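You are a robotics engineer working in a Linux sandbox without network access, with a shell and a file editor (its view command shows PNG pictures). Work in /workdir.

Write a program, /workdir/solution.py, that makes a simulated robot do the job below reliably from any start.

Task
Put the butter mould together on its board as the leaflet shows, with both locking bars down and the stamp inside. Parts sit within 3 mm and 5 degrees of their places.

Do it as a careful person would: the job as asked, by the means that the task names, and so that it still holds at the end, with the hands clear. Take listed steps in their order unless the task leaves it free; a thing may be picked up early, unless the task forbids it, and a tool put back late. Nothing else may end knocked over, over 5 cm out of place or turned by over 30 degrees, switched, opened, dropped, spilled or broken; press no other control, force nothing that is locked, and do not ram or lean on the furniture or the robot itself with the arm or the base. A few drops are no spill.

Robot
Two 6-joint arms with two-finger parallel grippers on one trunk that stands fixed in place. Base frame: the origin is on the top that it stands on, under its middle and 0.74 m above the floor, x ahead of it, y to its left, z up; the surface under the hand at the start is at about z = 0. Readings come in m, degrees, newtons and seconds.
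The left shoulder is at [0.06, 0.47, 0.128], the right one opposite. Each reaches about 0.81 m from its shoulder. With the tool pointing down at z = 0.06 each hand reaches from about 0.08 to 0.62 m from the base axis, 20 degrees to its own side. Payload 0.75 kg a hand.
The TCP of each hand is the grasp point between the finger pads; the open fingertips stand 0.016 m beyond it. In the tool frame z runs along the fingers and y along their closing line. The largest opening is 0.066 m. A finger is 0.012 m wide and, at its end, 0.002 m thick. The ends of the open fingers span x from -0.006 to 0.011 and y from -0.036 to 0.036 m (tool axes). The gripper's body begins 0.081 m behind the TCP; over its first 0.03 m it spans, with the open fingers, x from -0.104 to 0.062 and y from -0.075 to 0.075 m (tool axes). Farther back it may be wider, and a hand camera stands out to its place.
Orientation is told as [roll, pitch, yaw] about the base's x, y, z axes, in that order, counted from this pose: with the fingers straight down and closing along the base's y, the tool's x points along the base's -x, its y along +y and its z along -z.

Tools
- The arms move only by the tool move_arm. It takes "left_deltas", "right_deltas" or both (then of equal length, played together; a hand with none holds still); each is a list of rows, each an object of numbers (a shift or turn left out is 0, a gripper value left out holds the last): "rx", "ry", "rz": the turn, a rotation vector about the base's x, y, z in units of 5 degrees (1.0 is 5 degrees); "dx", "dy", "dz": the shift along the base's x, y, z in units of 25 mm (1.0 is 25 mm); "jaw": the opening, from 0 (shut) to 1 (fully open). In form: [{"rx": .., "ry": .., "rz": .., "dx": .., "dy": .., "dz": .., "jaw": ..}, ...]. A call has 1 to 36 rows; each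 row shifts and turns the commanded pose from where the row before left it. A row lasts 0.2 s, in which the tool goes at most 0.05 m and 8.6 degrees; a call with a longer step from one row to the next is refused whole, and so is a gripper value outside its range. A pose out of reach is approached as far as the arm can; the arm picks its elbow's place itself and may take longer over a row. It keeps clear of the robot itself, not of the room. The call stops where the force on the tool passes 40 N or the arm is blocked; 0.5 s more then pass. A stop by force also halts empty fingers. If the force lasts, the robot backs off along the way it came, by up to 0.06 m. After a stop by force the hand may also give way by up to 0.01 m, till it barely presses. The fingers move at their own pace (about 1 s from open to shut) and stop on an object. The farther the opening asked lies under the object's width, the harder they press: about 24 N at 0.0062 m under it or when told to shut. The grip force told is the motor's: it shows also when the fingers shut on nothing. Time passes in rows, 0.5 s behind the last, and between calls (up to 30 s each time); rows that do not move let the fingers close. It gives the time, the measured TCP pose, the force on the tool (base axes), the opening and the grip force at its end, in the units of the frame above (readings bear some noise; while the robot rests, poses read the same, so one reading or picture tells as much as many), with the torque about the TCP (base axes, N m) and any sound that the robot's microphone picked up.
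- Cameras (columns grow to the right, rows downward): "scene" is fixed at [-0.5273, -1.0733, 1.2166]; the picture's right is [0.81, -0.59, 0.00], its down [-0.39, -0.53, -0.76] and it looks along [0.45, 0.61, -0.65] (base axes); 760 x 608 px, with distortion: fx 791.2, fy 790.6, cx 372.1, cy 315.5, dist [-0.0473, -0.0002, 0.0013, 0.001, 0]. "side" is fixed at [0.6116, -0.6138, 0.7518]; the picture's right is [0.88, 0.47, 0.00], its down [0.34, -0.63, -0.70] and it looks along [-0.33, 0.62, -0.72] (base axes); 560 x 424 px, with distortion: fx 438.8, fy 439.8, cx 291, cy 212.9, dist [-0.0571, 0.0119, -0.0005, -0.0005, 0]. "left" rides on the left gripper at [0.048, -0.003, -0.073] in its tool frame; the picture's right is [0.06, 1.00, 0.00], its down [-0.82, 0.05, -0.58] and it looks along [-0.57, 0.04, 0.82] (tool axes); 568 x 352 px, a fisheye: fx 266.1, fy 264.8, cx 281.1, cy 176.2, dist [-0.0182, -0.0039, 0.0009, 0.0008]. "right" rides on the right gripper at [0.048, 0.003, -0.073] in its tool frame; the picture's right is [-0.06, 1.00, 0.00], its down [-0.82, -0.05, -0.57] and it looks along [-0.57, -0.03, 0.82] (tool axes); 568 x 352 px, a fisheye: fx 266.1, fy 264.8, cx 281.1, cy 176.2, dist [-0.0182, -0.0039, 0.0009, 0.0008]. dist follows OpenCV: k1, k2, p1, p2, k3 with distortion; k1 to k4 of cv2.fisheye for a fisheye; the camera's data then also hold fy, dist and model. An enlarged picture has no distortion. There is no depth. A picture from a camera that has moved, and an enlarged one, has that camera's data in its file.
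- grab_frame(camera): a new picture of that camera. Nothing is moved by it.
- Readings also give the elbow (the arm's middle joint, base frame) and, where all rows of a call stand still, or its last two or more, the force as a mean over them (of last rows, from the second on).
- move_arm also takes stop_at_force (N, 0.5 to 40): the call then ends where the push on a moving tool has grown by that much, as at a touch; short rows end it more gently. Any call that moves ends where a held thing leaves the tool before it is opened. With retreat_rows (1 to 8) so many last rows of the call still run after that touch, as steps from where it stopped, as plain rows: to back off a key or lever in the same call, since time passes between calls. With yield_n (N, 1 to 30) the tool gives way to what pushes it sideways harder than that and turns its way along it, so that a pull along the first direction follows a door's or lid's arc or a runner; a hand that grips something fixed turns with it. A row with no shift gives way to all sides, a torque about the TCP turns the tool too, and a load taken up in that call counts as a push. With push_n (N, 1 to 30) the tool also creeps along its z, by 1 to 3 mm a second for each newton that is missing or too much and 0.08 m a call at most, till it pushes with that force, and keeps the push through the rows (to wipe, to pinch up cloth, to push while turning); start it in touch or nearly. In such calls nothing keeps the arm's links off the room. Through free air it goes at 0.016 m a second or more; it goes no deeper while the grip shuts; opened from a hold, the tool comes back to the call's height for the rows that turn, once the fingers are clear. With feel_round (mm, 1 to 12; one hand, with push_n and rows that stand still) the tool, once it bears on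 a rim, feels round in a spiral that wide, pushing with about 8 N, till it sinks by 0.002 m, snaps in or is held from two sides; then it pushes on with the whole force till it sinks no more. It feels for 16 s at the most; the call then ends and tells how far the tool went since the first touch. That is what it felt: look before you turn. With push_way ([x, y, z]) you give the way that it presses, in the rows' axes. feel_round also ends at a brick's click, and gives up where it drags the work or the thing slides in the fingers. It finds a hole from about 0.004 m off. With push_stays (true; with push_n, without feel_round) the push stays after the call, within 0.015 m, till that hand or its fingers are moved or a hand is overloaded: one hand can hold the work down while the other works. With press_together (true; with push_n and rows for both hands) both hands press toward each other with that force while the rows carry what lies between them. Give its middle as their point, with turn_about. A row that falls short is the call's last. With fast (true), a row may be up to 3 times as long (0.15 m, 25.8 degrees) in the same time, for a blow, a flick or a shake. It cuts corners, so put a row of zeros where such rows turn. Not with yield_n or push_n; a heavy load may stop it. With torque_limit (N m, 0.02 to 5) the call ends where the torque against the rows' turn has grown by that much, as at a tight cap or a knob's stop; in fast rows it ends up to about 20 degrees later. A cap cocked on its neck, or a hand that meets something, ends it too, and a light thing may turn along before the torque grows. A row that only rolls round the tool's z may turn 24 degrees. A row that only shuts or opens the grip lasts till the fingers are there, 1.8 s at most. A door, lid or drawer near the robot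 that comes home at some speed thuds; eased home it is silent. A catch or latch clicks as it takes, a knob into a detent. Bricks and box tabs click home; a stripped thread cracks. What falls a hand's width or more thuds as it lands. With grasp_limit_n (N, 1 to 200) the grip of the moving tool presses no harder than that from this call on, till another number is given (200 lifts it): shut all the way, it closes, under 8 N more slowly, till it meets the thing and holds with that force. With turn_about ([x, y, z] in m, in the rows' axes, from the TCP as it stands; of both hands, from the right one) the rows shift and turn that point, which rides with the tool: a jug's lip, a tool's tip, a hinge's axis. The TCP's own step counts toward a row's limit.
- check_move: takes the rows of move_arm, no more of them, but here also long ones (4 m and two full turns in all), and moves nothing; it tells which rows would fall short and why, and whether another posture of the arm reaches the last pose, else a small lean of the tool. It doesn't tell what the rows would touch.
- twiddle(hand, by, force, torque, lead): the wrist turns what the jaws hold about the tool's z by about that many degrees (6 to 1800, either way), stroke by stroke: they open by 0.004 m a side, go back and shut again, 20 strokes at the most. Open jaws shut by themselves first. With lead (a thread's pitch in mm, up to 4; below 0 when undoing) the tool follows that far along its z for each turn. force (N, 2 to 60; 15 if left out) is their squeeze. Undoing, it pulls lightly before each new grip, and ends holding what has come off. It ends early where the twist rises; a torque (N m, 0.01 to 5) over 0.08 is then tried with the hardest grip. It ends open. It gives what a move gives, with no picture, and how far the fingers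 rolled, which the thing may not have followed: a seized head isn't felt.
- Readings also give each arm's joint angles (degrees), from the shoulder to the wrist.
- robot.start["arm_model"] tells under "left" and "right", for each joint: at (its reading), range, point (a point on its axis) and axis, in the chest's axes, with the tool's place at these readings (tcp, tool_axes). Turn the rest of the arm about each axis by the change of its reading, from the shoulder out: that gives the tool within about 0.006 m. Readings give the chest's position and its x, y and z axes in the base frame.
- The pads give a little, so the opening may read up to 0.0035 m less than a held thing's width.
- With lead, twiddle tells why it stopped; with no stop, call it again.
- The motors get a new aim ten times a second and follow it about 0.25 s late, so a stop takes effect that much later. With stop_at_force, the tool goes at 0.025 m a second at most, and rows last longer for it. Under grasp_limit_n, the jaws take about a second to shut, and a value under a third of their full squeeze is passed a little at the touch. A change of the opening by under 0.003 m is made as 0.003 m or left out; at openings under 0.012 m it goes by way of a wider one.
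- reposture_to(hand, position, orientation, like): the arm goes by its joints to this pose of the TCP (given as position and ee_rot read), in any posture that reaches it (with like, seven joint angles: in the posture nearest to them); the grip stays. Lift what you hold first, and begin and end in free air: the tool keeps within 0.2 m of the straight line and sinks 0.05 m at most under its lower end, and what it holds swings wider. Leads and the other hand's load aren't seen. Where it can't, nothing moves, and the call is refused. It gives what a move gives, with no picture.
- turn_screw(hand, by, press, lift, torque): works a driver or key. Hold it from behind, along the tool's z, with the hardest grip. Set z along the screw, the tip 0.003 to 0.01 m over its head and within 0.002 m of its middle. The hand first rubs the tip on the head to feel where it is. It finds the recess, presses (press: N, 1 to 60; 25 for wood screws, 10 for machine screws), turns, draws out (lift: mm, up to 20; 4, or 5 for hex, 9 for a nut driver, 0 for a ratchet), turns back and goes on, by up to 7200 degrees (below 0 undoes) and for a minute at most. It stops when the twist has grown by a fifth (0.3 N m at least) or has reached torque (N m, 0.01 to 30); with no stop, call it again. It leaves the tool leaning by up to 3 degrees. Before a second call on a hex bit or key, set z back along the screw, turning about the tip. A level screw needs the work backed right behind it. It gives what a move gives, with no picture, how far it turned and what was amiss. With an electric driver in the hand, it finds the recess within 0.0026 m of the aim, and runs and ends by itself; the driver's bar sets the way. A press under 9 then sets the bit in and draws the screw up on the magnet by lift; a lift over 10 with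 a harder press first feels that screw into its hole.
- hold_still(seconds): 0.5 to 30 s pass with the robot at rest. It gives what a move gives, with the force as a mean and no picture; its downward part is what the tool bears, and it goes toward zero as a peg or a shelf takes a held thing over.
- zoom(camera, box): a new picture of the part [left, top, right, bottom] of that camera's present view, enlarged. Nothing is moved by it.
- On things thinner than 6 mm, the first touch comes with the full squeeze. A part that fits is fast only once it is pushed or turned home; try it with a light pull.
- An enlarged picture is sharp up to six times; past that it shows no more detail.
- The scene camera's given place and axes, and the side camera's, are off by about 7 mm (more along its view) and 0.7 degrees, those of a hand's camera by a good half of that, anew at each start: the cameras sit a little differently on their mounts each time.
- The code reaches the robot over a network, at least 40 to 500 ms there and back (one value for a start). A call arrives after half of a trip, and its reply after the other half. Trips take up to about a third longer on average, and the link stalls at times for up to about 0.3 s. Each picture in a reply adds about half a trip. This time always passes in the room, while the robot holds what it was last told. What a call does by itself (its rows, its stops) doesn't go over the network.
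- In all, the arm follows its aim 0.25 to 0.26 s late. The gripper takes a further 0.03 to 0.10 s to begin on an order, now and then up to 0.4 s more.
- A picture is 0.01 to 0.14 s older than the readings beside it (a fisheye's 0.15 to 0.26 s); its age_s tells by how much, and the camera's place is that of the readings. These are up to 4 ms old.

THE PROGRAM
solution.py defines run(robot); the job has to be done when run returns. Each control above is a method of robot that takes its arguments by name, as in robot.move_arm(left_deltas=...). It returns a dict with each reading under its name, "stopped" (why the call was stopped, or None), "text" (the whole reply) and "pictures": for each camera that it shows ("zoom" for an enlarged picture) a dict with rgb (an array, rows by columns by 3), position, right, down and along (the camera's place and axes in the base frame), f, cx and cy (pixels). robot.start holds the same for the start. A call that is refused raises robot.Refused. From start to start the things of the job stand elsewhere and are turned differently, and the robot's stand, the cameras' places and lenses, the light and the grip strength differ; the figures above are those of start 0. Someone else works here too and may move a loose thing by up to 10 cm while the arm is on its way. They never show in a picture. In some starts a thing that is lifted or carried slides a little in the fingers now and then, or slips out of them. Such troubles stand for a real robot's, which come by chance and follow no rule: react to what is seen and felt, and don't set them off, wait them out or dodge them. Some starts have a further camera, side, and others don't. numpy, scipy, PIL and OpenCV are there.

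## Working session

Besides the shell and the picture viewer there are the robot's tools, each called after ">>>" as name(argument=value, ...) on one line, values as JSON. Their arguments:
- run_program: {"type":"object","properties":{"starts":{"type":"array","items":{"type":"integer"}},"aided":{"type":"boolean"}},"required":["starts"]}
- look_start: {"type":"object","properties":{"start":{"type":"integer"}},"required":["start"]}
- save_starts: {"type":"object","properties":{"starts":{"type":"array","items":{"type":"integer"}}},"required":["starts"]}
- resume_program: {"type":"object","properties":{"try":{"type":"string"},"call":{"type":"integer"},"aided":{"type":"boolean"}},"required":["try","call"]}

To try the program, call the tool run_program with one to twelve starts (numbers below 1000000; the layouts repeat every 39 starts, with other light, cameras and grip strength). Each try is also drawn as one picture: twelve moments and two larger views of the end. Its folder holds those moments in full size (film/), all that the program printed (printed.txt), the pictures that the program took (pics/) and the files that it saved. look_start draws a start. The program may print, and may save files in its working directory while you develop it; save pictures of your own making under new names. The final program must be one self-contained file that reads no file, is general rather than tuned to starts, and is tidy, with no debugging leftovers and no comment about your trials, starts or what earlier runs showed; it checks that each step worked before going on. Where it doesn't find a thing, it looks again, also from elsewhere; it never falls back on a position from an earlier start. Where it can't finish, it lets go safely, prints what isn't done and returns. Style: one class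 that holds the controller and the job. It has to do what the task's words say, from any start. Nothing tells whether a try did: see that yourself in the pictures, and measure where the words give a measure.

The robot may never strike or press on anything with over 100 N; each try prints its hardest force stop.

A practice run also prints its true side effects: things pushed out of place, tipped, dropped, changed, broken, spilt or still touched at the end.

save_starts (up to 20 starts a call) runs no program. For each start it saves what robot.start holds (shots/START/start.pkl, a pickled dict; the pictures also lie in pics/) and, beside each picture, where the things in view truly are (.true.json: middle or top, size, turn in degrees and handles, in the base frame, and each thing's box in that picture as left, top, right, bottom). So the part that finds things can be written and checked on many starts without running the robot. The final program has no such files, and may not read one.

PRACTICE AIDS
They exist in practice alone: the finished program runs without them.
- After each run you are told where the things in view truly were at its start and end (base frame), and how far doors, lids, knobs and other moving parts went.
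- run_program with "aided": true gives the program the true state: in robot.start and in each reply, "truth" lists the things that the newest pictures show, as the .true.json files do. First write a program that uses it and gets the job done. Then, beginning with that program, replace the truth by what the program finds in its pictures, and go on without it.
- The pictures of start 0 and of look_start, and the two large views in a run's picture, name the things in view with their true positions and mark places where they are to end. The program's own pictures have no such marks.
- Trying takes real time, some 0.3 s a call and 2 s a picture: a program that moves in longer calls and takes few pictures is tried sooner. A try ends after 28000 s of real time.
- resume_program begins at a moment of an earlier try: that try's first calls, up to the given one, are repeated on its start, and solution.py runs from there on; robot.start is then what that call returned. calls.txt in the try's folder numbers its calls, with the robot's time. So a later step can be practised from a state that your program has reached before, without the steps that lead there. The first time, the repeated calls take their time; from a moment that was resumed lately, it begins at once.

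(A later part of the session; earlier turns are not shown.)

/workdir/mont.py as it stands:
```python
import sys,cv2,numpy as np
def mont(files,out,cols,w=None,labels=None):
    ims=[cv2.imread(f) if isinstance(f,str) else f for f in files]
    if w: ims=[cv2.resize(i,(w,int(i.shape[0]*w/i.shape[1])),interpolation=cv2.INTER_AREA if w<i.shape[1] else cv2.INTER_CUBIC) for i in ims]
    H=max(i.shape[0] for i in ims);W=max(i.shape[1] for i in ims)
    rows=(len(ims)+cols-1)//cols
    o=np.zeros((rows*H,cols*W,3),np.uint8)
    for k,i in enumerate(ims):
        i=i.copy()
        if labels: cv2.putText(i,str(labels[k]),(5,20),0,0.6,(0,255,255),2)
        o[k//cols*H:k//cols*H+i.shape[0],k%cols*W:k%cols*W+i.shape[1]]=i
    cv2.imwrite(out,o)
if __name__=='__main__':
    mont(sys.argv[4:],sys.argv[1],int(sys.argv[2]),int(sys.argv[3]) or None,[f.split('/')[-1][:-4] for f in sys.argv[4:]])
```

```bash
cd /workdir; cat > solution.py <<'E'
import numpy as np, pickle, time, os
from scipy.spatial.transform import Rotation as Ro
R0=np.diag([-1.,1,-1])
def run(robot):
    print(os.getcwd(), os.cpu_count(), [a for a in dir(robot) if not a.startswith('__')])
    S={'r':robot.start}
    def pose(h):
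        r=S['r']; return np.array(r[h+'_position']),Ro.from_euler('xyz',r[h+'_ee_rot'],degrees=True).as_matrix()@R0
    def show(tag,h,t0):
        r=S['r']
        print(tag,'t',r['t'],r[h+'_position'],r[h+'_ee_rot'],r[h+'_wrist_force'],r[h+'_joint angles'],r[h+'_grip_width'],r['stopped'],list(r.get('pictures',{})),'real %.2f'%(time.time()-t0))
    def rel(h,d=(0,0,0),w=(0,0,0),n=1,jaw=None,still=0,**k):
        t0=time.time()
        row=dict(dx=d[0]/n/.025,dy=d[1]/n/.025,dz=d[2]/n/.025,rx=w[0]/n/5,ry=w[1]/n/5,rz=w[2]/n/5)
        if jaw is not None: row['jaw']=jaw
        S['r']=robot.move_arm(**{h+'_deltas':[row]*n+[{}]*still},**k)
        show('rel %s %s'%(np.round(d,4),np.round(w,1)),h,t0)
    def goto(h,p,yaw,**k):
        p0,R=pose(h)
        w=Ro.from_matrix(Ro.from_euler('z',yaw,degrees=True).as_matrix()@R0@R.T).as_rotvec(degrees=True)
        d=np.array(p)-p0
        n=int(max(np.linalg.norm(d)/.025,np.linalg.norm(w)/7))+1
        rel(h,d,w,n,**k)
    def z(cam,box):
        t0=time.time();r=robot.zoom(camera=cam,box=box);print('zoom',r['text'],{k:(v if k!='rgb' else v.shape) for k,v in r['pictures']['zoom'].items()},time.time()-t0)
    h='left'
    goto(h,[.227,.367,.16],104)
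    print(S['r']['text']); print(S['r'].keys())
    z(h,[0,0,568,352]); z(h,[140,0,430,200]); z(h,[240,50,330,110])
    rel(h); rel(h)
    for i in range(6): rel(h,(0.001,0,0))
    for i in range(6): rel(h,(-0.001,0,0))
    for i in range(5): rel(h,(0,0.001,0))
    for i in range(5): rel(h,(0,0,-0.001))
    for i in range(5): rel(h,(0,0,0.001))
    for i in range(4): rel(h,w=(0,0,0.5))
    t0=time.time();S['r']=robot.hold_still(seconds=0.5);show('hold',h,t0)
    t0=time.time();r=robot.grab_frame(camera='left');print(r['text'],r.keys(),time.time()-t0)
    t0=time.time();r=robot.check_move(left_deltas=[dict(dy=-20)]);print(r,time.time()-t0)
    goto(h,[.31,.121,.16],16)
    z(h,[0,0,568,352]); z(h,[140,0,430,200])
E
```

```text
(no output)
```

>>> run_program(starts=[31], aided=true)

```text
start 31: the program ran to its end; ended at 35 s after 43 calls; force stops 0; side effects: none; picture: runs/005_start31/film.png
truly, at the start (base frame, m): mould board middle [0.31, 0.121, 0.011], turned -164.0 degrees; grooved mould side middle [0.07, 0.154, 0.03], turned 110.0 degrees; mould end middle [0.106, -0.057, 0.026], turned -92.0 degrees; notched locking bar middle [0.241, -0.255, 0.014], turned 99.0 degrees; grooved mould side middle [0.227, 0.367, 0.03], turned 104.0 degrees; mould end middle [0.194, -0.162, 0.026], turned -63.0 degrees; notched locking bar middle [0.291, -0.074, 0.014], turned -30.0 degrees; butter stamp middle [0.336, 0.415, 0.042], turned -98.0 degrees; mould leaflet middle [0.586, 0.094, 0.133], turned -89.0 degrees
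truly, at the end (base frame, m): mould board middle [0.31, 0.121, 0.011], turned -164.0 degrees; grooved mould side middle [0.07, 0.154, 0.03], turned 110.0 degrees; mould end middle [0.106, -0.057, 0.026], turned -92.0 degrees; notched locking bar middle [0.241, -0.255, 0.014], turned 99.0 degrees; grooved mould side middle [0.227, 0.367, 0.03], turned 104.0 degrees; mould end middle [0.194, -0.162, 0.026], turned -63.0 degrees; notched locking bar middle [0.291, -0.074, 0.014], turned -30.0 degrees; butter stamp middle [0.336, 0.415, 0.042], turned -98.0 degrees; mould leaflet middle [0.586, 0.094, 0.133], turned -89.0 degrees
eal 0.75
taken dict_keys(['stopped', 'text', 'taken', 'truth', 'pictures']) 0.6045312881469727
{'stopped': None, 'text': 'left hand would fall short: row 1 (row 1: joint 6 at its end (1 is at the shoulder); short by 0.14 m and 1.0 degrees; no clear posture reaches the last pose from here)', 'left hand would fall short': 'row 1 (row 1: joint 6 at its end (1 is at the shoulder); short by 0.14 m and 1.0 degrees; no clear posture reaches the last pose from here)', 'truth': [{'name': 'mould board', 'centre': [0.31, 0.121, 0.011], 'size': [0.25, 0.13, 0.022], 'yaw': -164.0, 'tilt': 0, 'foot_top_z': [0.0, 0.022]}, {'name': 'grooved mould side', 'centre': [0.07, 0.154, 0.03], 'size': [0.21, 0.016, 0.06], 'yaw': 110.0, 'tilt': 0, 'foot_top_z': [0.0, 0.06]}, {'name': 'mould end', 'centre': [0.106, -0.057, 0.026], 'size': [0.012, 0.069, 0.052], 'yaw': -92.0, 'tilt': 0, 'foot_top_z': [0.0, 0.052]}, {'name': 'notched locking bar', 'centre': [0.241, -0.255, 0.014], 'size': [0.016, 0.128, 0.028], 'yaw': 99.0, 'tilt': 0, 'foot_top_z': [0.0, 0.028]}, {'name': 'grooved mould side', 'centre': [0.227, 0.367, 0.03], 'size': [0.21, 0.016, 0.06], 'yaw': 104.0, 'tilt':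 0, 'foot_top_z': [0.0, 0.06]}, {'name': 'mould end', 'centre': [0.194, -0.162, 0.026], 'size': [0.012, 0.069, 0.052], 'yaw': -63.0, 'tilt': 0, 'foot_top_z': [0.0, 0.052]}, {'name': 'notched locking bar', 'centre': [0.291, -0.074, 0.014], 'size': [0.016, 0.128, 0.028], 'yaw': -30.0, 'tilt': 0, 'foot_top_z': [0.0, 0.028]}, {'name': 'butter stamp', 'centre': [0.336, 0.415, 0.042], 'size': [0.097, 0.058, 0.084], 'yaw': -98.0, 'tilt': 0, 'foot_top_z': [0.0, 0.084]}], 'pictures': {}} 0.15526604652404785
rel [ 8.56e-02 -2.53e-01 -2.00e-04] [ -1.5   0.6 -89.7] t 35.1 [0.3126, 0.1235, 0.1572] [0.4, 0.9, 17.1] [-2.0, 1.9, -1.3] [53.6, 14.9, 0.0, 83.9, 0.8, 81.9, 70.5] 0.066 None [] real 2.32
zoom 0.50 times; it has an f, cx and cy of its own {'position': array([0.2683, 0.1057, 0.2316]), 'right': array([-0.3497,  0.9369,  0.0083]), 'down': array([0.7767, 0.285 , 0.5617]), 'along': array([ 0.5239,  0.2028, -0.8273]), 'f': 132.4, 'cx': 283.8, 'cy': 283.8, 'age_s': 0.203, 'rgb': (568, 568, 3)} 0.8388967514038086
zoom 1.41 times; it has an f, cx and cy of its own {'position': array([0.2684, 0.1055, 0.2316]), 'right': array([-0.3491,  0.9371,  0.009 ]), 'down': array([0.7774, 0.2843, 0.5611]), 'along': array([ 0.5233,  0.203 , -0.8276]), 'f': 375.2, 'cx': 273.6, 'cy': 439.7, 'age_s': 0.209, 'rgb': (568, 568, 3)} 0.563880443572998
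```

```bash
cd /workdir; d=$(ls -d runs/* | tail -1); cat $d/printed.txt; ls $d/pics | grep png | tr '\n' ' '
```

```text
/workdir/runs/005_start31 2 ['Refused', '_answer', '_n', 'start']
rel [-0.059   0.0613 -0.1622] [  0.3  -1.1 104.1] t 3.8 [0.227, 0.3674, 0.1642] [0.3, -1.3, 103.2] [0.5, -1.0, 1.0] [32.3, -29.4, 0.0, 129.9, -0.7, 80.6, 135.6] 0.066 None [] real 2.49
t: 3.8
left_position: [0.227, 0.3674, 0.1642]
left_ee_rot: [0.3, -1.3, 103.2]
left_wrist_force: [0.5, -1.0, 1.0]
left_torque: [0.02, -0.01, -0.01]
left_grip_width: 0.066
left_grip_force: 0.1
left_joint angles: [32.3, -29.4, 0.0, 129.9, -0.7, 80.6, 135.6]
left_elbow: [-0.0211, 0.5209, 0.419]
right_position: [0.3945, -0.4697, 0.2019]
right_ee_rot: [-0.2, 1.2, 0.4]
right_wrist_force: [0.4, 0.2, -0.4]
right_torque: [0.03, 0.0, 0.0]
right_grip_width: 0.066
right_grip_force: 0.1
right_joint angles: [0.2, -3.7, 0.0, 99.3, -0.2, 85.6, -0.2]
right_elbow: [0.1, -0.47, 0.4307]
left joints allow a turn about the tool's z of: [310.0, -30.0]
chest position: [0.0002, -0.0, 0.1278]
chest axes: [[1.0, 0.0, 0.0], [0.0, 1.0, 0.0], [0.0, 0.0, 1.0]]
dict_keys(['stopped', 'text', 't', 'left_position', 'left_ee_rot', 'left_wrist_force', 'left_torque', 'left_grip_width', 'left_grip_force', 'left_joint angles', 'left_elbow', 'right_position', 'right_ee_rot', 'right_wrist_force', 'right_torque', 'right_grip_width', 'right_grip_force', 'right_joint angles', 'right_elbow', "left joints allow a turn about the tool's z of", 'chest position', 'chest axes', 'truth', 'pictures'])
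zoom 0.50 times; it has an f, cx and cy of its own {'position': array([0.2405, 0.3199, 0.237 ]), 'right': array([-0.9572, -0.2893,  0.0019]), 'down': array([-0.2319,  0.7714,  0.5926]), 'along': array([-0.1728,  0.5668, -0.8055]), 'f': 132.4, 'cx': 283.8, 'cy': 283.8, 'age_s': 0.183, 'rgb': (568, 568, 3)} 0.7483522891998291
zoom 1.41 times; it has an f, cx and cy of its own {'position': array([0.2404, 0.3201, 0.2371]), 'right': array([-0.9569, -0.2905,  0.001 ]), 'down': array([-0.2335,  0.7715,  0.5918]), 'along': array([-0.1726,  0.566 , -0.8061]), 'f': 375.2, 'cx': 273.6, 'cy': 439.7, 'age_s': 0.199, 'rgb': (568, 568, 3)} 0.6308631896972656
zoom 5.73 times; it has an f, cx and cy of its own {'position': array([0.2404, 0.3201, 0.2371]), 'right': array([-9.568e-01, -2.906e-01,  9.000e-04]), 'down': array([-0.2337,  0.7715,  0.5917]), 'along': array([-0.1726,  0.5659, -0.8061]), 'f': 1523.6, 'cx': 258.6, 'cy': 879.3, 'age_s': 0.206, 'rgb': (568, 568, 3)} 0.6070656776428223
rel [0 0 0] [0 0 0] t 5.0 [0.2267, 0.3677, 0.1643] [0.1, -1.2, 103.5] [1.1, -0.1, 0.7] [32.2, -29.6, 0.0, 130.0, -0.7, 80.5, 135.8] 0.066 None [] real 0.62
rel [0 0 0] [0 0 0] t 5.8 [0.2267, 0.3678, 0.1642] [0.1, -1.2, 103.5] [1.2, 0.2, 0.2] [32.2, -29.6, 0.0, 130.0, -0.7, 80.5, 135.8] 0.066 None [] real 0.79
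rel [0.001 0.    0.   ] [0 0 0] t 6.6 [0.2274, 0.3675, 0.1641] [0.0, -1.0, 103.5] [-0.5, -0.8, 0.1] [32.2, -29.6, 0.0, 130.0, -0.7, 80.2, 135.8] 0.066 None [] real 0.51
rel [0.001 0.    0.   ] [0 0 0] t 7.4 [0.2276, 0.3674, 0.1641] [-0.1, -1.0, 103.6] [0.5, 0.0, 1.8] [32.1, -29.6, 0.0, 130.1, -0.7, 80.2, 135.8] 0.066 None [] real 0.51
rel [0.001 0.    0.   ] [0 0 0] t 8.2 [0.2286, 0.3681, 0.1639] [-0.2, -0.9, 103.9] [-0.1, -0.5, 0.5] [31.8, -29.5, 0.0, 130.1, -0.7, 79.9, 135.8] 0.066 None [] real 0.53
rel [0.001 0.    0.   ] [0 0 0] t 9.0 [0.229, 0.3678, 0.1631] [-0.1, -0.9, 103.9] [0.3, -0.5, 0.9] [31.8, -29.4, 0.0, 130.1, -0.7, 79.8, 135.8] 0.066 None [] real 0.52
rel [0.001 0.    0.   ] [0 0 0] t 9.8 [0.2298, 0.3685, 0.1621] [0.1, -1.1, 104.1] [-1.1, -0.4, 0.0] [31.6, -29.1, 0.0, 130.1, -0.7, 79.8, 135.8] 0.066 None [] real 0.54
rel [0.001 0.    0.   ] [0 0 0] t 10.6 [0.2308, 0.3693, 0.1614] [0.2, -1.2, 104.1] [-1.1, -0.1, 0.3] [31.3, -28.8, 0.0, 130.1, -0.7, 79.7, 135.5] 0.066 None [] real 0.53
rel [-0.001  0.     0.   ] [0 0 0] t 11.4 [0.2308, 0.3693, 0.1614] [0.2, -1.2, 104.1] [-0.5, -0.2, 0.3] [31.3, -28.8, 0.0, 130.1, -0.7, 79.7, 135.5] 0.066 None [] real 0.95
rel [-0.001  0.     0.   ] [0 0 0] t 12.2 [0.2308, 0.3693, 0.1615] [0.2, -1.2, 104.1] [-0.2, 0.6, -0.1] [31.3, -28.8, 0.0, 130.1, -0.7, 79.7, 135.5] 0.066 None [] real 0.59
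rel [-0.001  0.     0.   ] [0 0 0] t 13.0 [0.2302, 0.3692, 0.1621] [0.1, -1.1, 104.1] [1.3, -0.1, 0.8] [31.3, -29.1, 0.0, 130.1, -0.7, 79.8, 135.5] 0.066 None [] real 0.57
rel [-0.001  0.     0.   ] [0 0 0] t 13.8 [0.23, 0.3692, 0.1624] [0.0, -1.1, 104.1] [1.8, 0.2, 0.5] [31.3, -29.2, 0.0, 130.1, -0.7, 79.8, 135.5] 0.066 None [] real 0.57
rel [-0.001  0.     0.   ] [0 0 0] t 14.6 [0.2295, 0.3687, 0.1624] [0.1, -1.1, 104.0] [0.7, -0.6, 0.4] [31.6, -29.2, 0.0, 130.1, -0.7, 79.9, 135.7] 0.066 None [] real 0.57
rel [-0.001  0.     0.   ] [0 0 0] t 15.4 [0.2278, 0.3688, 0.162] [0.1, -1.1, 104.0] [1.4, 0.6, 1.3] [31.9, -29.5, 0.0, 130.4, -0.7, 79.9, 136.0] 0.066 None [] real 0.58
rel [0.    0.001 0.   ] [0 0 0] t 16.1 [0.2276, 0.3689, 0.1622] [0.0, -1.1, 104.0] [1.7, -1.1, 0.9] [31.9, -29.6, 0.0, 130.4, -0.7, 79.9, 136.0] 0.066 None [] real 0.59
rel [0.    0.001 0.   ] [0 0 0] t 16.9 [0.2275, 0.3691, 0.1622] [0.1, -1.1, 104.0] [1.2, -1.1, 0.4] [31.8, -29.6, 0.0, 130.4, -0.7, 79.9, 135.9] 0.066 None [] real 0.86
rel [0.    0.001 0.   ] [0 0 0] t 17.7 [0.2274, 0.3702, 0.1626] [0.0, -1.0, 104.1] [0.2, -1.6, 0.2] [31.5, -29.9, 0.0, 130.5, -0.7, 80.0, 135.7] 0.066 None [] real 0.59
rel [0.    0.001 0.   ] [0 0 0] t 18.5 [0.2273, 0.3717, 0.1623] [0.0, -1.0, 104.1] [1.0, -1.1, 1.0] [31.1, -30.0, 0.0, 130.7, -0.7, 80.0, 135.3] 0.066 None [] real 0.60
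rel [0.    0.001 0.   ] [0 0 0] t 19.3 [0.2264, 0.3728, 0.1618] [0.0, -1.0, 104.1] [1.1, 0.1, -0.3] [31.0, -30.2, 0.0, 130.9, -0.7, 80.0, 135.2] 0.066 None [] real 0.57
rel [ 0.     0.    -0.001] [0 0 0] t 20.1 [0.2265, 0.3729, 0.1617] [0.0, -1.0, 104.1] [-0.2, -1.4, 0.9] [31.0, -30.2, 0.0, 130.9, -0.7, 80.0, 135.2] 0.066 None [] real 0.57
rel [ 0.     0.    -0.001] [0 0 0] t 20.9 [0.2264, 0.3729, 0.1617] [0.0, -1.0, 104.1] [-0.4, -0.9, 0.2] [31.0, -30.2, 0.0, 130.9, -0.7, 80.0, 135.2] 0.066 None [] real 0.62
rel [ 0.     0.    -0.001] [0 0 0] t 21.7 [0.2268, 0.3728, 0.1604] [-0.1, -0.9, 104.1] [0.8, -0.7, 1.8] [30.9, -30.2, 0.0, 131.2, -0.7, 79.6, 135.2] 0.066 None [] real 0.54
rel [ 0.     0.    -0.001] [0 0 0] t 22.5 [0.2267, 0.3729, 0.159] [-0.1, -0.9, 104.2] [0.5, -0.5, 0.9] [30.9, -30.2, 0.0, 131.4, -0.7, 79.3, 135.1] 0.066 None [] real 0.81
rel [ 0.     0.    -0.001] [0 0 0] t 23.3 [0.2261, 0.3734, 0.1574] [0.0, -1.0, 104.2] [0.7, -1.1, 1.5] [30.9, -30.2, 0.0, 131.8, -0.7, 79.1, 135.1] 0.066 None [] real 0.54
rel [0.    0.    0.001] [0 0 0] t 24.1 [0.2254, 0.3737, 0.1572] [0.1, -1.1, 104.2] [0.2, 0.2, -0.9] [30.9, -30.2, 0.0, 131.8, -0.7, 79.3, 135.1] 0.066 None [] real 0.54
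rel [0.    0.    0.001] [0 0 0] t 24.9 [0.2252, 0.3738, 0.1573] [0.2, -1.2, 104.1] [0.0, -1.4, -0.2] [30.9, -30.2, 0.0, 131.8, -0.7, 79.3, 135.1] 0.066 None [] real 0.60
rel [0.    0.    0.001] [0 0 0] t 25.7 [0.2242, 0.3746, 0.1576] [0.4, -1.4, 104.1] [-0.4, 0.5, -1.3] [30.9, -30.2, 0.0, 131.8, -0.7, 79.7, 135.1] 0.066 None [] real 0.61
rel [0.    0.    0.001] [0 0 0] t 26.5 [0.2242, 0.3746, 0.1577] [0.4, -1.4, 104.1] [-1.0, -0.3, -0.4] [30.9, -30.2, 0.0, 131.8, -0.7, 79.7, 135.1] 0.066 None [] real 0.57
rel [0.    0.    0.001] [0 0 0] t 27.3 [0.2241, 0.3746, 0.1586] [0.5, -1.5, 104.2] [-0.5, 1.4, -0.4] [30.9, -30.2, 0.0, 131.6, -0.7, 80.0, 135.1] 0.066 None [] real 0.66
rel [0 0 0] [0.  0.  0.5] t 28.1 [0.2242, 0.3746, 0.1589] [0.5, -1.5, 104.2] [0.3, 0.3, -1.5] [30.9, -30.2, 0.0, 131.5, -0.7, 80.1, 135.1] 0.066 None [] real 0.88
rel [0 0 0] [0.  0.  0.5] t 29.1 [0.2233, 0.3749, 0.1595] [0.5, -1.8, 104.9] [0.7, 0.5, -0.5] [31.1, -30.2, 0.0, 131.4, -0.9, 80.5, 136.1] 0.066 None [] real 0.72
rel [0 0 0] [0.  0.  0.5] t 29.8 [0.2235, 0.3746, 0.1599] [0.4, -1.6, 105.0] [0.0, -0.1, 0.0] [31.1, -30.3, 0.0, 131.4, -0.8, 80.4, 136.3] 0.066 None [] real 0.56
rel [0 0 0] [0.  0.  0.5] t 30.6 [0.2243, 0.3741, 0.1601] [0.2, -1.4, 105.7] [0.6, 0.0, 0.1] [31.1, -30.3, 0.0, 131.3, -0.8, 80.2, 136.9] 0.066 None [] real 0.59
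hold t 31.7 [0.2244, 0.374, 0.1602] [0.2, -1.4, 105.7] [0.7, -0.7, -0.3] [31.1, -30.3, 0.0, 131.3, -0.8, 80.1, 136.9] 0.066 None [] real 0.75
taken dict_keys(['stopped', 'text', 'taken', 'truth', 'pictures']) 0.6045312881469727
{'stopped': None, 'text': 'left hand would fall short: row 1 (row 1: joint 6 at its end (1 is at the shoulder); short by 0.14 m and 1.0 degrees; no clear posture reaches the last pose from here)', 'left hand would fall short': 'row 1 (row 1: joint 6 at its end (1 is at the shoulder); short by 0.14 m and 1.0 degrees; no clear posture reaches the last pose from here)', 'truth': [{'name': 'mould board', 'centre': [0.31, 0.121, 0.011], 'size': [0.25, 0.13, 0.022], 'yaw': -164.0, 'tilt': 0, 'foot_top_z': [0.0, 0.022]}, {'name': 'grooved mould side', 'centre': [0.07, 0.154, 0.03], 'size': [0.21, 0.016, 0.06], 'yaw': 110.0, 'tilt': 0, 'foot_top_z': [0.0, 0.06]}, {'name': 'mould end', 'centre': [0.106, -0.057, 0.026], 'size': [0.012, 0.069, 0.052], 'yaw': -92.0, 'tilt': 0, 'foot_top_z': [0.0, 0.052]}, {'name': 'notched locking bar', 'centre': [0.241, -0.255, 0.014], 'size': [0.016, 0.128, 0.028], 'yaw': 99.0, 'tilt': 0, 'foot_top_z': [0.0, 0.028]}, {'name': 'grooved mould side', 'centre': [0.227, 0.367, 0.03], 'size': [0.21, 0.016, 0.06], 'yaw': 104.0, 'tilt': 0, 'foot_top_z': [0.0, 0.06]}, {'name': 'mould end', 'centre': [0.194, -0.162, 0.026], 'size': [0.012, 0.069, 0.052], 'yaw': -63.0, 'tilt': 0, 'foot_top_z': [0.0, 0.052]}, {'name': 'notched locking bar', 'centre': [0.291, -0.074, 0.014], 'size': [0.016, 0.128, 0.028], 'yaw': -30.0, 'tilt': 0, 'foot_top_z': [0.0, 0.028]}, {'name': 'butter stamp', 'centre': [0.336, 0.415, 0.042], 'size': [0.097, 0.058, 0.084], 'yaw': -98.0, 'tilt': 0, 'foot_top_z': [0.0, 0.084]}], 'pictures': {}} 0.15526604652404785
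rel [ 8.56e-02 -2.53e-01 -2.00e-04] [ -1.5   0.6 -89.7] t 35.1 [0.3126, 0.1235, 0.1572] [0.4, 0.9, 17.1] [-2.0, 1.9, -1.3] [53.6, 14.9, 0.0, 83.9, 0.8, 81.9, 70.5] 0.066 None [] real 2.32
zoom 0.50 times; it has an f, cx and cy of its own {'position': array([0.2683, 0.1057, 0.2316]), 'right': array([-0.3497,  0.9369,  0.0083]), 'down': array([0.7767, 0.285 , 0.5617]), 'along': array([ 0.5239,  0.2028, -0.8273]), 'f': 132.4, 'cx': 283.8, 'cy': 283.8, 'age_s': 0.203, 'rgb': (568, 568, 3)} 0.8388967514038086
zoom 1.41 times; it has an f, cx and cy of its own {'position': array([0.2684, 0.1055, 0.2316]), 'right': array([-0.3491,  0.9371,  0.009 ]), 'down': array([0.7774, 0.2843, 0.5611]), 'along': array([ 0.5233,  0.203 , -0.8276]), 'f': 375.2, 'cx': 273.6, 'cy': 439.7, 'age_s': 0.209, 'rgb': (568, 568, 3)} 0.563880443572998
000_left.png 000_right.png 000_scene.png 000_side.png 002_zoom.png 003_zoom.png 004_zoom.png 044_left.png 048_zoom.png 049_zoom.png 
```

```bash
cd /workdir; d=runs/005_start31/pics; python3 mont.py m.png 3 0 $d/002_zoom.png $d/003_zoom.png $d/004_zoom.png $d/044_left.png $d/048_zoom.png $d/049_zoom.png; cat $d/003_zoom.json
```

```text
{"position": [0.2404, 0.3201, 0.2371], "right": [-0.9569, -0.2905, 0.001], "down": [-0.2335, 0.7715, 0.5918], "along": [-0.1726, 0.566, -0.8061], "f": 375.2, "cx": 273.6, "cy": 439.7, "age_s": 0.199}
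```

View /workdir/m.png

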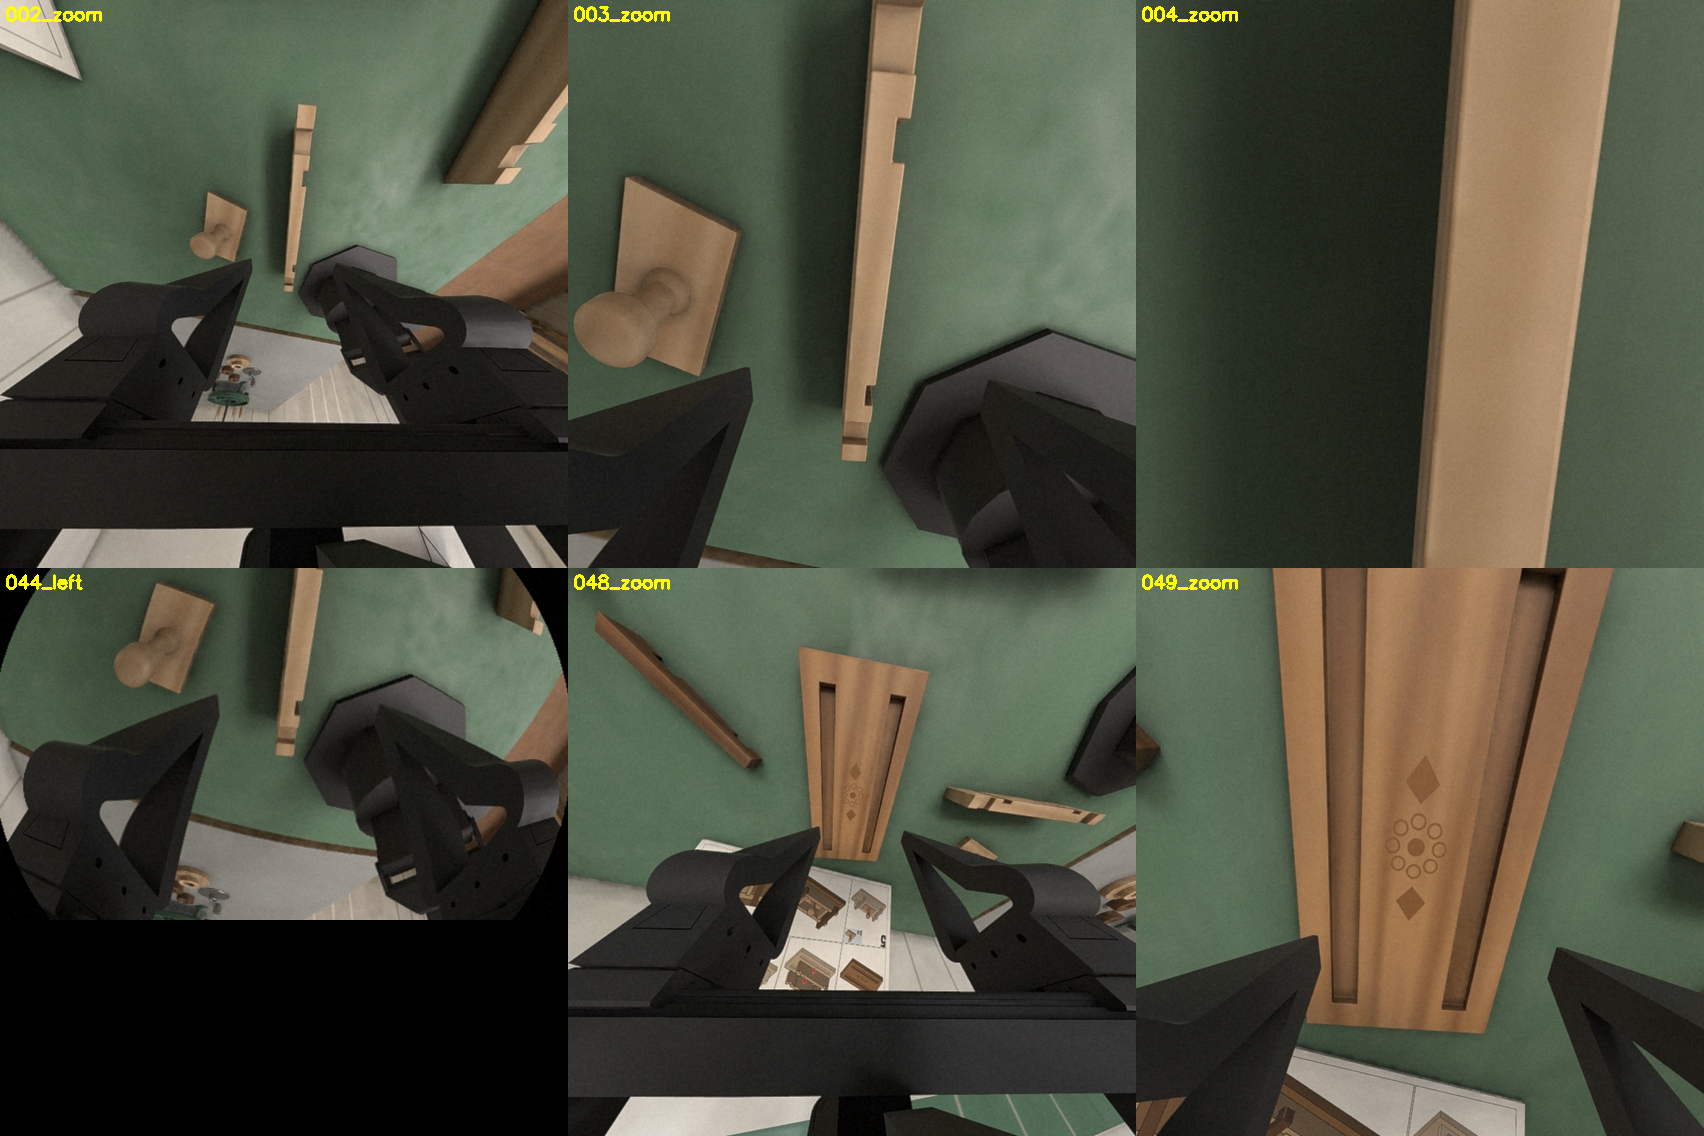

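```bash
cd /workdir; cat > meas.py <<'E'
import json,numpy as np,cv2
from scipy.spatial.transform import Rotation as Ro
from scipy.optimize import least_squares
def load(f):
    j=json.load(open(f+'.json')); j['rgb']=cv2.imread(f+'.png')[:,:,::-1].copy()
    j['R']=np.array([j['right'],j['down'],j['along']]).T; j['p']=np.array(j['position'])
    return j
def back(v,uv,z):
    d=v['R']@np.array([(uv[0]-v['cx'])/v['f'],(uv[1]-v['cy'])/v['f'],1]); return v['p']+d*(z-v['p'][2])/d[2]
def rect(f,c,yaw,z,ext,s=6,xz=None):
    v=load(f); a=np.radians(yaw); R=Ro.from_euler('z',a).as_matrix()
    gx,gy=np.meshgrid(np.arange(-ext[0]*s,ext[0]*s)/s/1000,-np.arange(-ext[1]*s,ext[1]*s)/s/1000)
    P=np.stack([gx,gy,gx*0+z],-1)@R.T+[c[0],c[1],0]
    X=(P-v['p'])@v['R']; u=X[...,0]/X[...,2]*v['f']+v['cx']; w=X[...,1]/X[...,2]*v['f']+v['cy']
    return cv2.remap(v['rgb'],u.astype('f4'),w.astype('f4'),cv2.INTER_CUBIC)[:,:,::-1]
def homo(f,uv,xy,ext,s=6):
    im=cv2.imread(f+'.png'); H=cv2.getPerspectiveTransform(np.float32(uv),np.float32([[(x+ext[0])*s,(ext[1]-y)*s] for x,y in xy]))
    o=cv2.warpPerspective(im,H,(2*ext[0]*s,2*ext[1]*s),flags=cv2.INTER_CUBIC)
    o=np.clip(o*1.6,0,255).astype('u1')
    for x in range(-ext[0]//10*10,ext[0],10):
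        cv2.line(o,((x+ext[0])*s,0),((x+ext[0])*s,8),(0,255,255)); cv2.putText(o,str(x),((x+ext[0])*s,20),0,.4,(0,255,255))
    return o
if __name__=='__main__':
    d='runs/004_start31/pics/'
    a=homo(d+'006_zoom',[(45,395),(306,561),(667,179),(415,42)],[(-125,65),(-125,-65),(125,-65),(125,65)],(135,72))
    b=homo(d+'005_zoom',[(888-760,930-607),(1155-760,1151-607),(1266-760,997-607),(983-760,779-607)],[(-125,-65),(125,-65),(125,65),(-125,65)],(135,72))
    cv2.imwrite('m.png',np.vstack([a,b]))
    v=load(d+'008_zoom')
    P=np.array([back(v,(u,w-607),.06) for u,w in [(46,730),(80,696),(115,715),(80,748),(127,775),(161,742),(158,794),(169,783),(205,803),(195,814),(473,973),(483,961),(521,982),(512,993),(546,1014),(578,977),(599,1044),(631,1007),(670,1029),(639,1066)]])
    o=(P[0]+P[1]+P[-1]+P[-2])/4; ex=P[-1]-P[0];ex/=np.linalg.norm(ex);ey=np.cross([0,0,1],ex)
    print(np.round((P-o)@np.array([ex,ey]).T*1000,1))
E
python3 meas.py
```

```text
[[-104.4   -7.4]
 [-104.6    7.7]
 [ -91.6    7.9]
 [ -91.9   -7. ]
 [ -74.3   -7.2]
 [ -74.1    7.5]
 [ -62.6   -7.6]
 [ -62.6   -2.7]
 [ -49.5   -2.7]
 [ -49.3   -7.3]
 [  49.1   -7.7]
 [  48.9   -2.9]
 [  61.7   -2.8]
 [  61.9   -7.1]
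 [  73.7   -7.6]
 [  73.6    7.2]
 [  91.4   -7.6]
 [  91.5    7.1]
 [ 104.4    7.1]
 [ 104.5   -7.4]]
```

View /workdir/m.png

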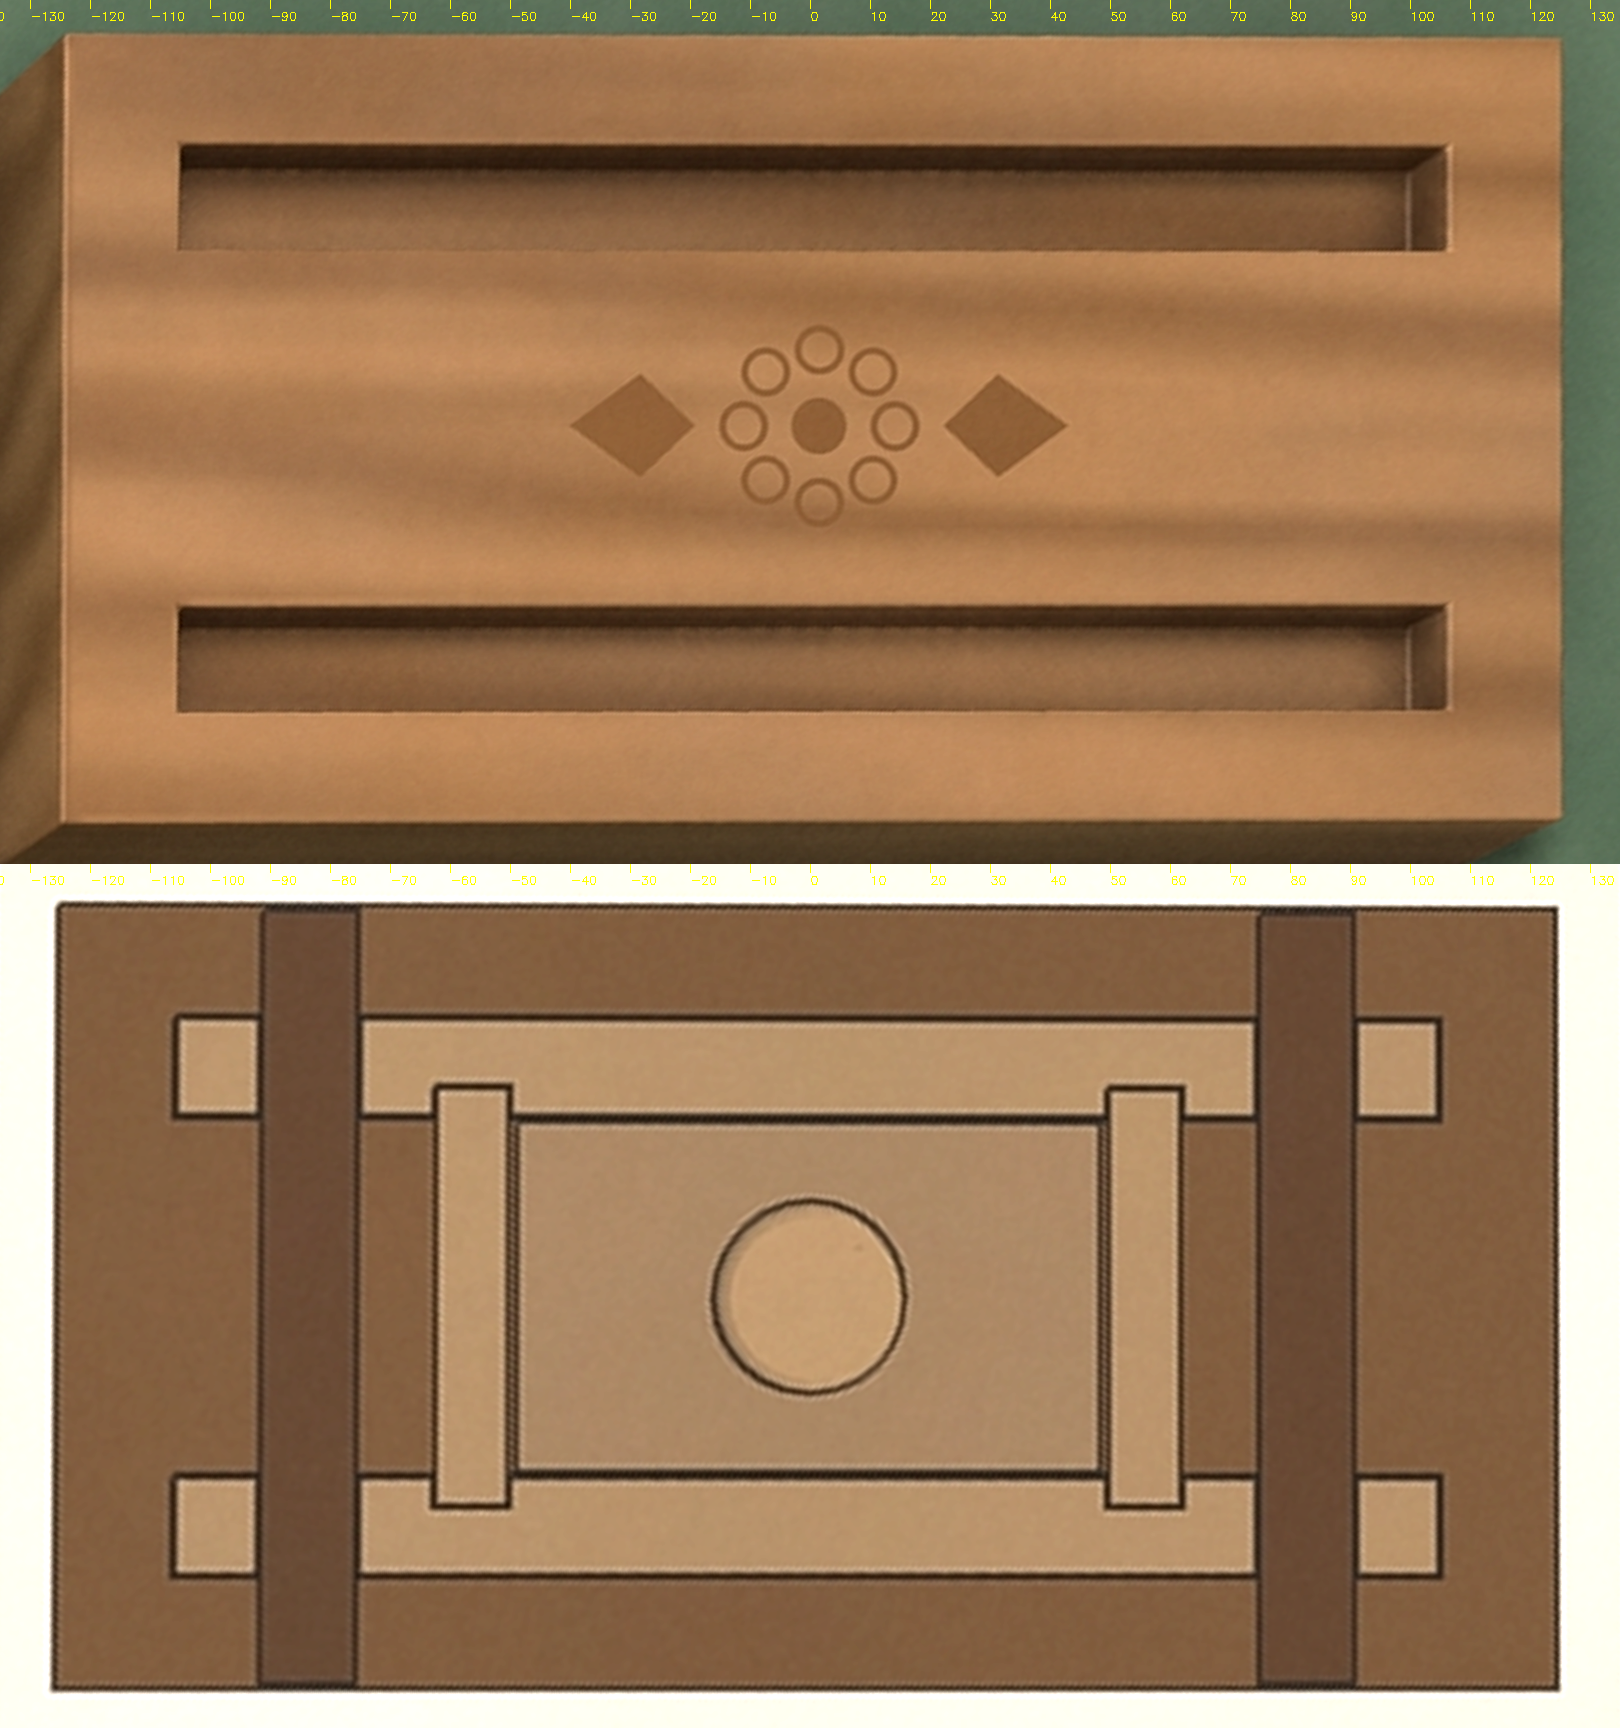

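```bash
cd /workdir; cat > harness.py <<'E'
import numpy as np, pickle, time, os
from scipy.spatial.transform import Rotation as Ro
R0=np.diag([-1.,1,-1])
class H:
    def __init__(s,robot):
        s.robot=robot; s.r=robot.start; s.log=[]; s.cmd={h:s.pose(h) for h in('left','right')}
        s.truth=robot.start.get('truth')
    def pose(s,h):
        r=s.r; return np.array(r[h+'_position']),Ro.from_euler('xyz',r[h+'_ee_rot'],degrees=True).as_matrix()@R0
    def show(s,tag,h):
        r=s.r
        print(tag,'t',r['t'],r[h+'_position'],r[h+'_ee_rot'],r[h+'_wrist_force'],r[h+'_joint angles'],r[h+'_grip_width'],r['stopped'])
    def rows(s,h,rows,tag='',**k):
        s.r=s.robot.move_arm(**{h+'_deltas':rows},**k)
        p,R=s.cmd[h]
        for r in rows:
            p=p+np.array([r.get(a,0) for a in('dx','dy','dz')])*.025
            R=Ro.from_rotvec(np.array([r.get(a,0) for a in('rx','ry','rz')])*5,degrees=True).as_matrix()@R
        s.cmd[h]=p,R
        s.show(tag,h)
    def row(s,d=(0,0,0),w=(0,0,0)):
        return dict(dx=d[0]/.025,dy=d[1]/.025,dz=d[2]/.025,rx=w[0]/5,ry=w[1]/5,rz=w[2]/5)
    def rel(s,h,d=(0,0,0),w=(0,0,0),n=1,jaw=None,still=0,**k):
        row=s.row(np.array(d)/n,np.array(w)/n)
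        if jaw is not None: row['jaw']=jaw
        s.rows(h,[row]*n+[{}]*still,'rel %s %s'%(np.round(d,4),np.round(w,1)),**k)
    def goto(s,h,p,yaw,tilt=0,**k):
        p0,R=s.cmd[h]
        w=Ro.from_matrix(Ro.from_euler('ZY',[yaw,tilt],degrees=True).as_matrix()@R0@R.T).as_rotvec(degrees=True)
        d=np.array(p)-p0
        n=int(max(np.linalg.norm(d)/.03,np.linalg.norm(w)/8))+1
        s.rel(h,d,w,n,**k)
    def z(s,cam,box,tag=''):
        r=s.robot.zoom(camera=cam,box=[int(b) for b in box]);p=r['pictures']['zoom']
        s.log.append(dict(cam=cam,box=box,tag=tag,pic=p,r={k:v for k,v in s.r.items() if k!='pictures'},cmd=dict(s.cmd)))
        print('zoom',len(s.log)-1,cam,box,p['f'],p['cx'],p['cy'],p['rgb'].shape)
    def at(s,cam,c,rad,tag=''):
        p=s.robot.start['pictures'][cam]; d=np.array(c)-p['position']; z=d@p['along']
        u=d@p['right']/z*p['f']+p['cx']; v=d@p['down']/z*p['f']+p['cy']; r=rad/z*p['f']
        Hh,W=p['rgb'].shape[:2]
        s.z(cam,[max(0,u-r),max(0,v-r*.8),min(W,u+r),min(Hh,v+r*.8)],tag)
    def save(s):
        pickle.dump((s.log,s.truth,{k:v for k,v in s.robot.start.items()}),open('log.pkl','wb'))
E
cat harness.py > solution.py; cat >> solution.py <<'E'
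def run(robot):
    s=H(robot)
    try: go(s)
    finally: s.save()
def go(s):
    h='left'
    s.goto(h,[.31,.121,.16],16,still=2)
    for b in ([0,0,568,352],[100,0,468,176],[120,0,448,140],[140,0,430,200],[180,0,390,140],[180,-60,390,140],[140,-100,430,176]):
        try: s.z(h,b,'board')
        except Exception as e: print(e)
    for c in('scene','side'): s.at(c,[.31,.121,.22],.17,'hand')
    for yaw in (16,60,106,-30,-74):
        s.goto(h,[.31,.121,.13],yaw,still=2)
        s.z(h,[0,0,568,352],'board');s.z(h,[120,0,448,140],'board')
        s.at('scene',[.31,.121,.2],.17,'hand')
    s.goto(h,[.31,.2,.16],16,still=2)
    s.goto(h,[.2,.3,.13],14,still=2)
    s.z(h,[0,0,568,352],'side');s.z(h,[120,0,448,140],'side')
    s.goto(h,[.227,.367,.13],104,still=2)
    s.z(h,[0,0,568,352],'side');s.z(h,[120,0,448,140],'side')
    s.goto(h,[.227,.367,.13],104,still=2,jaw=0.5);s.rel(h,still=3)
    s.z(h,[180,60,390,200],'jaw')
    s.goto(h,[.227,.367,.13],104,still=2,jaw=0.);s.rel(h,still=3)
    s.z(h,[180,60,390,200],'jaw')
    s.goto(h,[.227,.367,.13],104,still=2,jaw=1);s.rel(h,still=3)
    s.z(h,[180,60,390,200],'jaw')
    h='right'
    s.goto(h,[.26,-.2,.11],9,still=2)
    s.z(h,[0,0,568,352],'bar');s.z(h,[120,0,448,140],'bar')
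    s.goto(h,[.25,-.3,.08],90,still=2)
    s.z(h,[0,0,568,352],'bar');s.z(h,[120,0,448,140],'bar')
    s.goto(h,[.2,-.2,.13],0,still=2)
    s.z(h,[0,0,568,352],'bar');s.z(h,[120,0,448,140],'bar')
    s.goto(h,[.35,-.45,.25],0,still=2)
    s.goto('left',[.35,.5,.25],0,still=2)
    for t in s.truth:
        for c in('scene','side'): s.at(c,t['centre'],max(t['size'])*.7,t['name'])
E
```

```text
(no output)
```

>>> run_program(starts=[31], aided=true)

```text
start 31: the program ran to its end; ended at 58 s after 75 calls; force stops 0; side effects: none; picture: runs/006_start31/film.png
truly, at the start (base frame, m): mould board middle [0.31, 0.121, 0.011], turned -164.0 degrees; grooved mould side middle [0.07, 0.154, 0.03], turned 110.0 degrees; mould end middle [0.106, -0.057, 0.026], turned -92.0 degrees; notched locking bar middle [0.241, -0.255, 0.014], turned 99.0 degrees; grooved mould side middle [0.227, 0.367, 0.03], turned 104.0 degrees; mould end middle [0.194, -0.162, 0.026], turned -63.0 degrees; notched locking bar middle [0.291, -0.074, 0.014], turned -30.0 degrees; butter stamp middle [0.336, 0.415, 0.042], turned -98.0 degrees; mould leaflet middle [0.586, 0.094, 0.133], turned -89.0 degrees
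truly, at the end (base frame, m): mould board middle [0.31, 0.121, 0.011], turned -164.0 degrees; grooved mould side middle [0.07, 0.154, 0.03], turned 110.0 degrees; mould end middle [0.106, -0.057, 0.026], turned -92.0 degrees; notched locking bar middle [0.241, -0.255, 0.014], turned 99.0 degrees; grooved mould side middle [0.227, 0.367, 0.03], turned 104.0 degrees; mould end middle [0.194, -0.162, 0.026], turned -63.0 degrees; notched locking bar middle [0.291, -0.074, 0.014], turned -30.0 degrees; butter stamp middle [0.336, 0.415, 0.042], turned -98.0 degrees
1), np.float64(241.62972981918713), np.float64(277.82043191349777)] 3295.7 846.3 29.6 (420, 560, 3)
zoom 39 scene [np.float64(349.63267542281824), np.float64(426.003097143331), np.float64(423.0634031162932), np.float64(484.747679298111)] 8038.4 237.4 -1130.5 (607, 760, 3)
zoom 40 side [np.float64(233.94330197139465), np.float64(261.7853922860423), np.float64(263.5078104968099), np.float64(285.43699910637446)] 8169.5 927.7 -693.7 (420, 560, 3)
zoom 41 scene [np.float64(494.1656580277463), np.float64(461.95671109327765), np.float64(636.4746419579749), np.float64(575.8038982374605)] 4094.8 -634.8 -762.3 (607, 760, 3)
zoom 42 side [np.float64(293.6322017298621), np.float64(263.9284804927652), np.float64(348.99325291741854), np.float64(308.2173214428103)] 5058.1 4.1 -466.6 (420, 560, 3)
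zoom 43 scene [np.float64(205.82850933217918), np.float64(160.0155963214674), np.float64(383.98533900765193), np.float64(302.5410600618456)] 3326.0 713.4 664.1 (607, 760, 3)
zoom 44 side [np.float64(154.552107039703), np.float64(155.17487049912768), np.float64(233.74509909173054), np.float64(218.52926414074972)] 3609.0 929.9 385.6 (420, 560, 3)
zoom 45 scene [np.float64(452.0655392887357), np.float64(449.3189803696273), np.float64(527.1162222284291), np.float64(509.35952672138205)] 7853.3 -800.0 -1340.7 (607, 760, 3)
zoom 46 side [np.float64(275.7178410781167), np.float64(264.18341900586046), np.float64(305.3840408282471), np.float64(287.9163788059648)] 8169.5 294.5 -731.3 (420, 560, 3)
zoom 47 scene [np.float64(436.23213637445383), np.float64(349.97229306658755), np.float64(563.9570564363679), np.float64(452.15222911611875)] 4593.5 -368.8 -196.6 (607, 760, 3)
zoom 48 side [np.float64(265.5760800425567), np.float64(224.9255623849944), np.float64(317.8528134475417), np.float64(266.74694910898234)] 5435.3 279.9 -111.1 (420, 560, 3)
zoom 49 scene [np.float64(294.2443313426099), np.float64(153.0709445662965), np.float64(373.1254899131812), np.float64(216.1758714227536)] 7482.3 750.4 1558.9 (607, 760, 3)
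zoom 50 side [np.float64(190.0464958542051), np.float64(149.0254858963938), np.float64(225.5254078653747), np.float64(177.4086155053295)] 8120.2 1531.1 956.3 (420, 560, 3)
zoom 51 scene [np.float64(391.2039871080195), np.float64(36.96310302607287), 760, np.float64(343.1469927902625)] 1519.0 -21.2 553.1 (607, 760, 3)
zoom 52 side [np.float64(234.0181774595811), np.float64(89.2813908389908), np.float64(395.1765311506398), np.float64(218.2080737918378)] 1763.2 203.0 403.4 (420, 560, 3)
```

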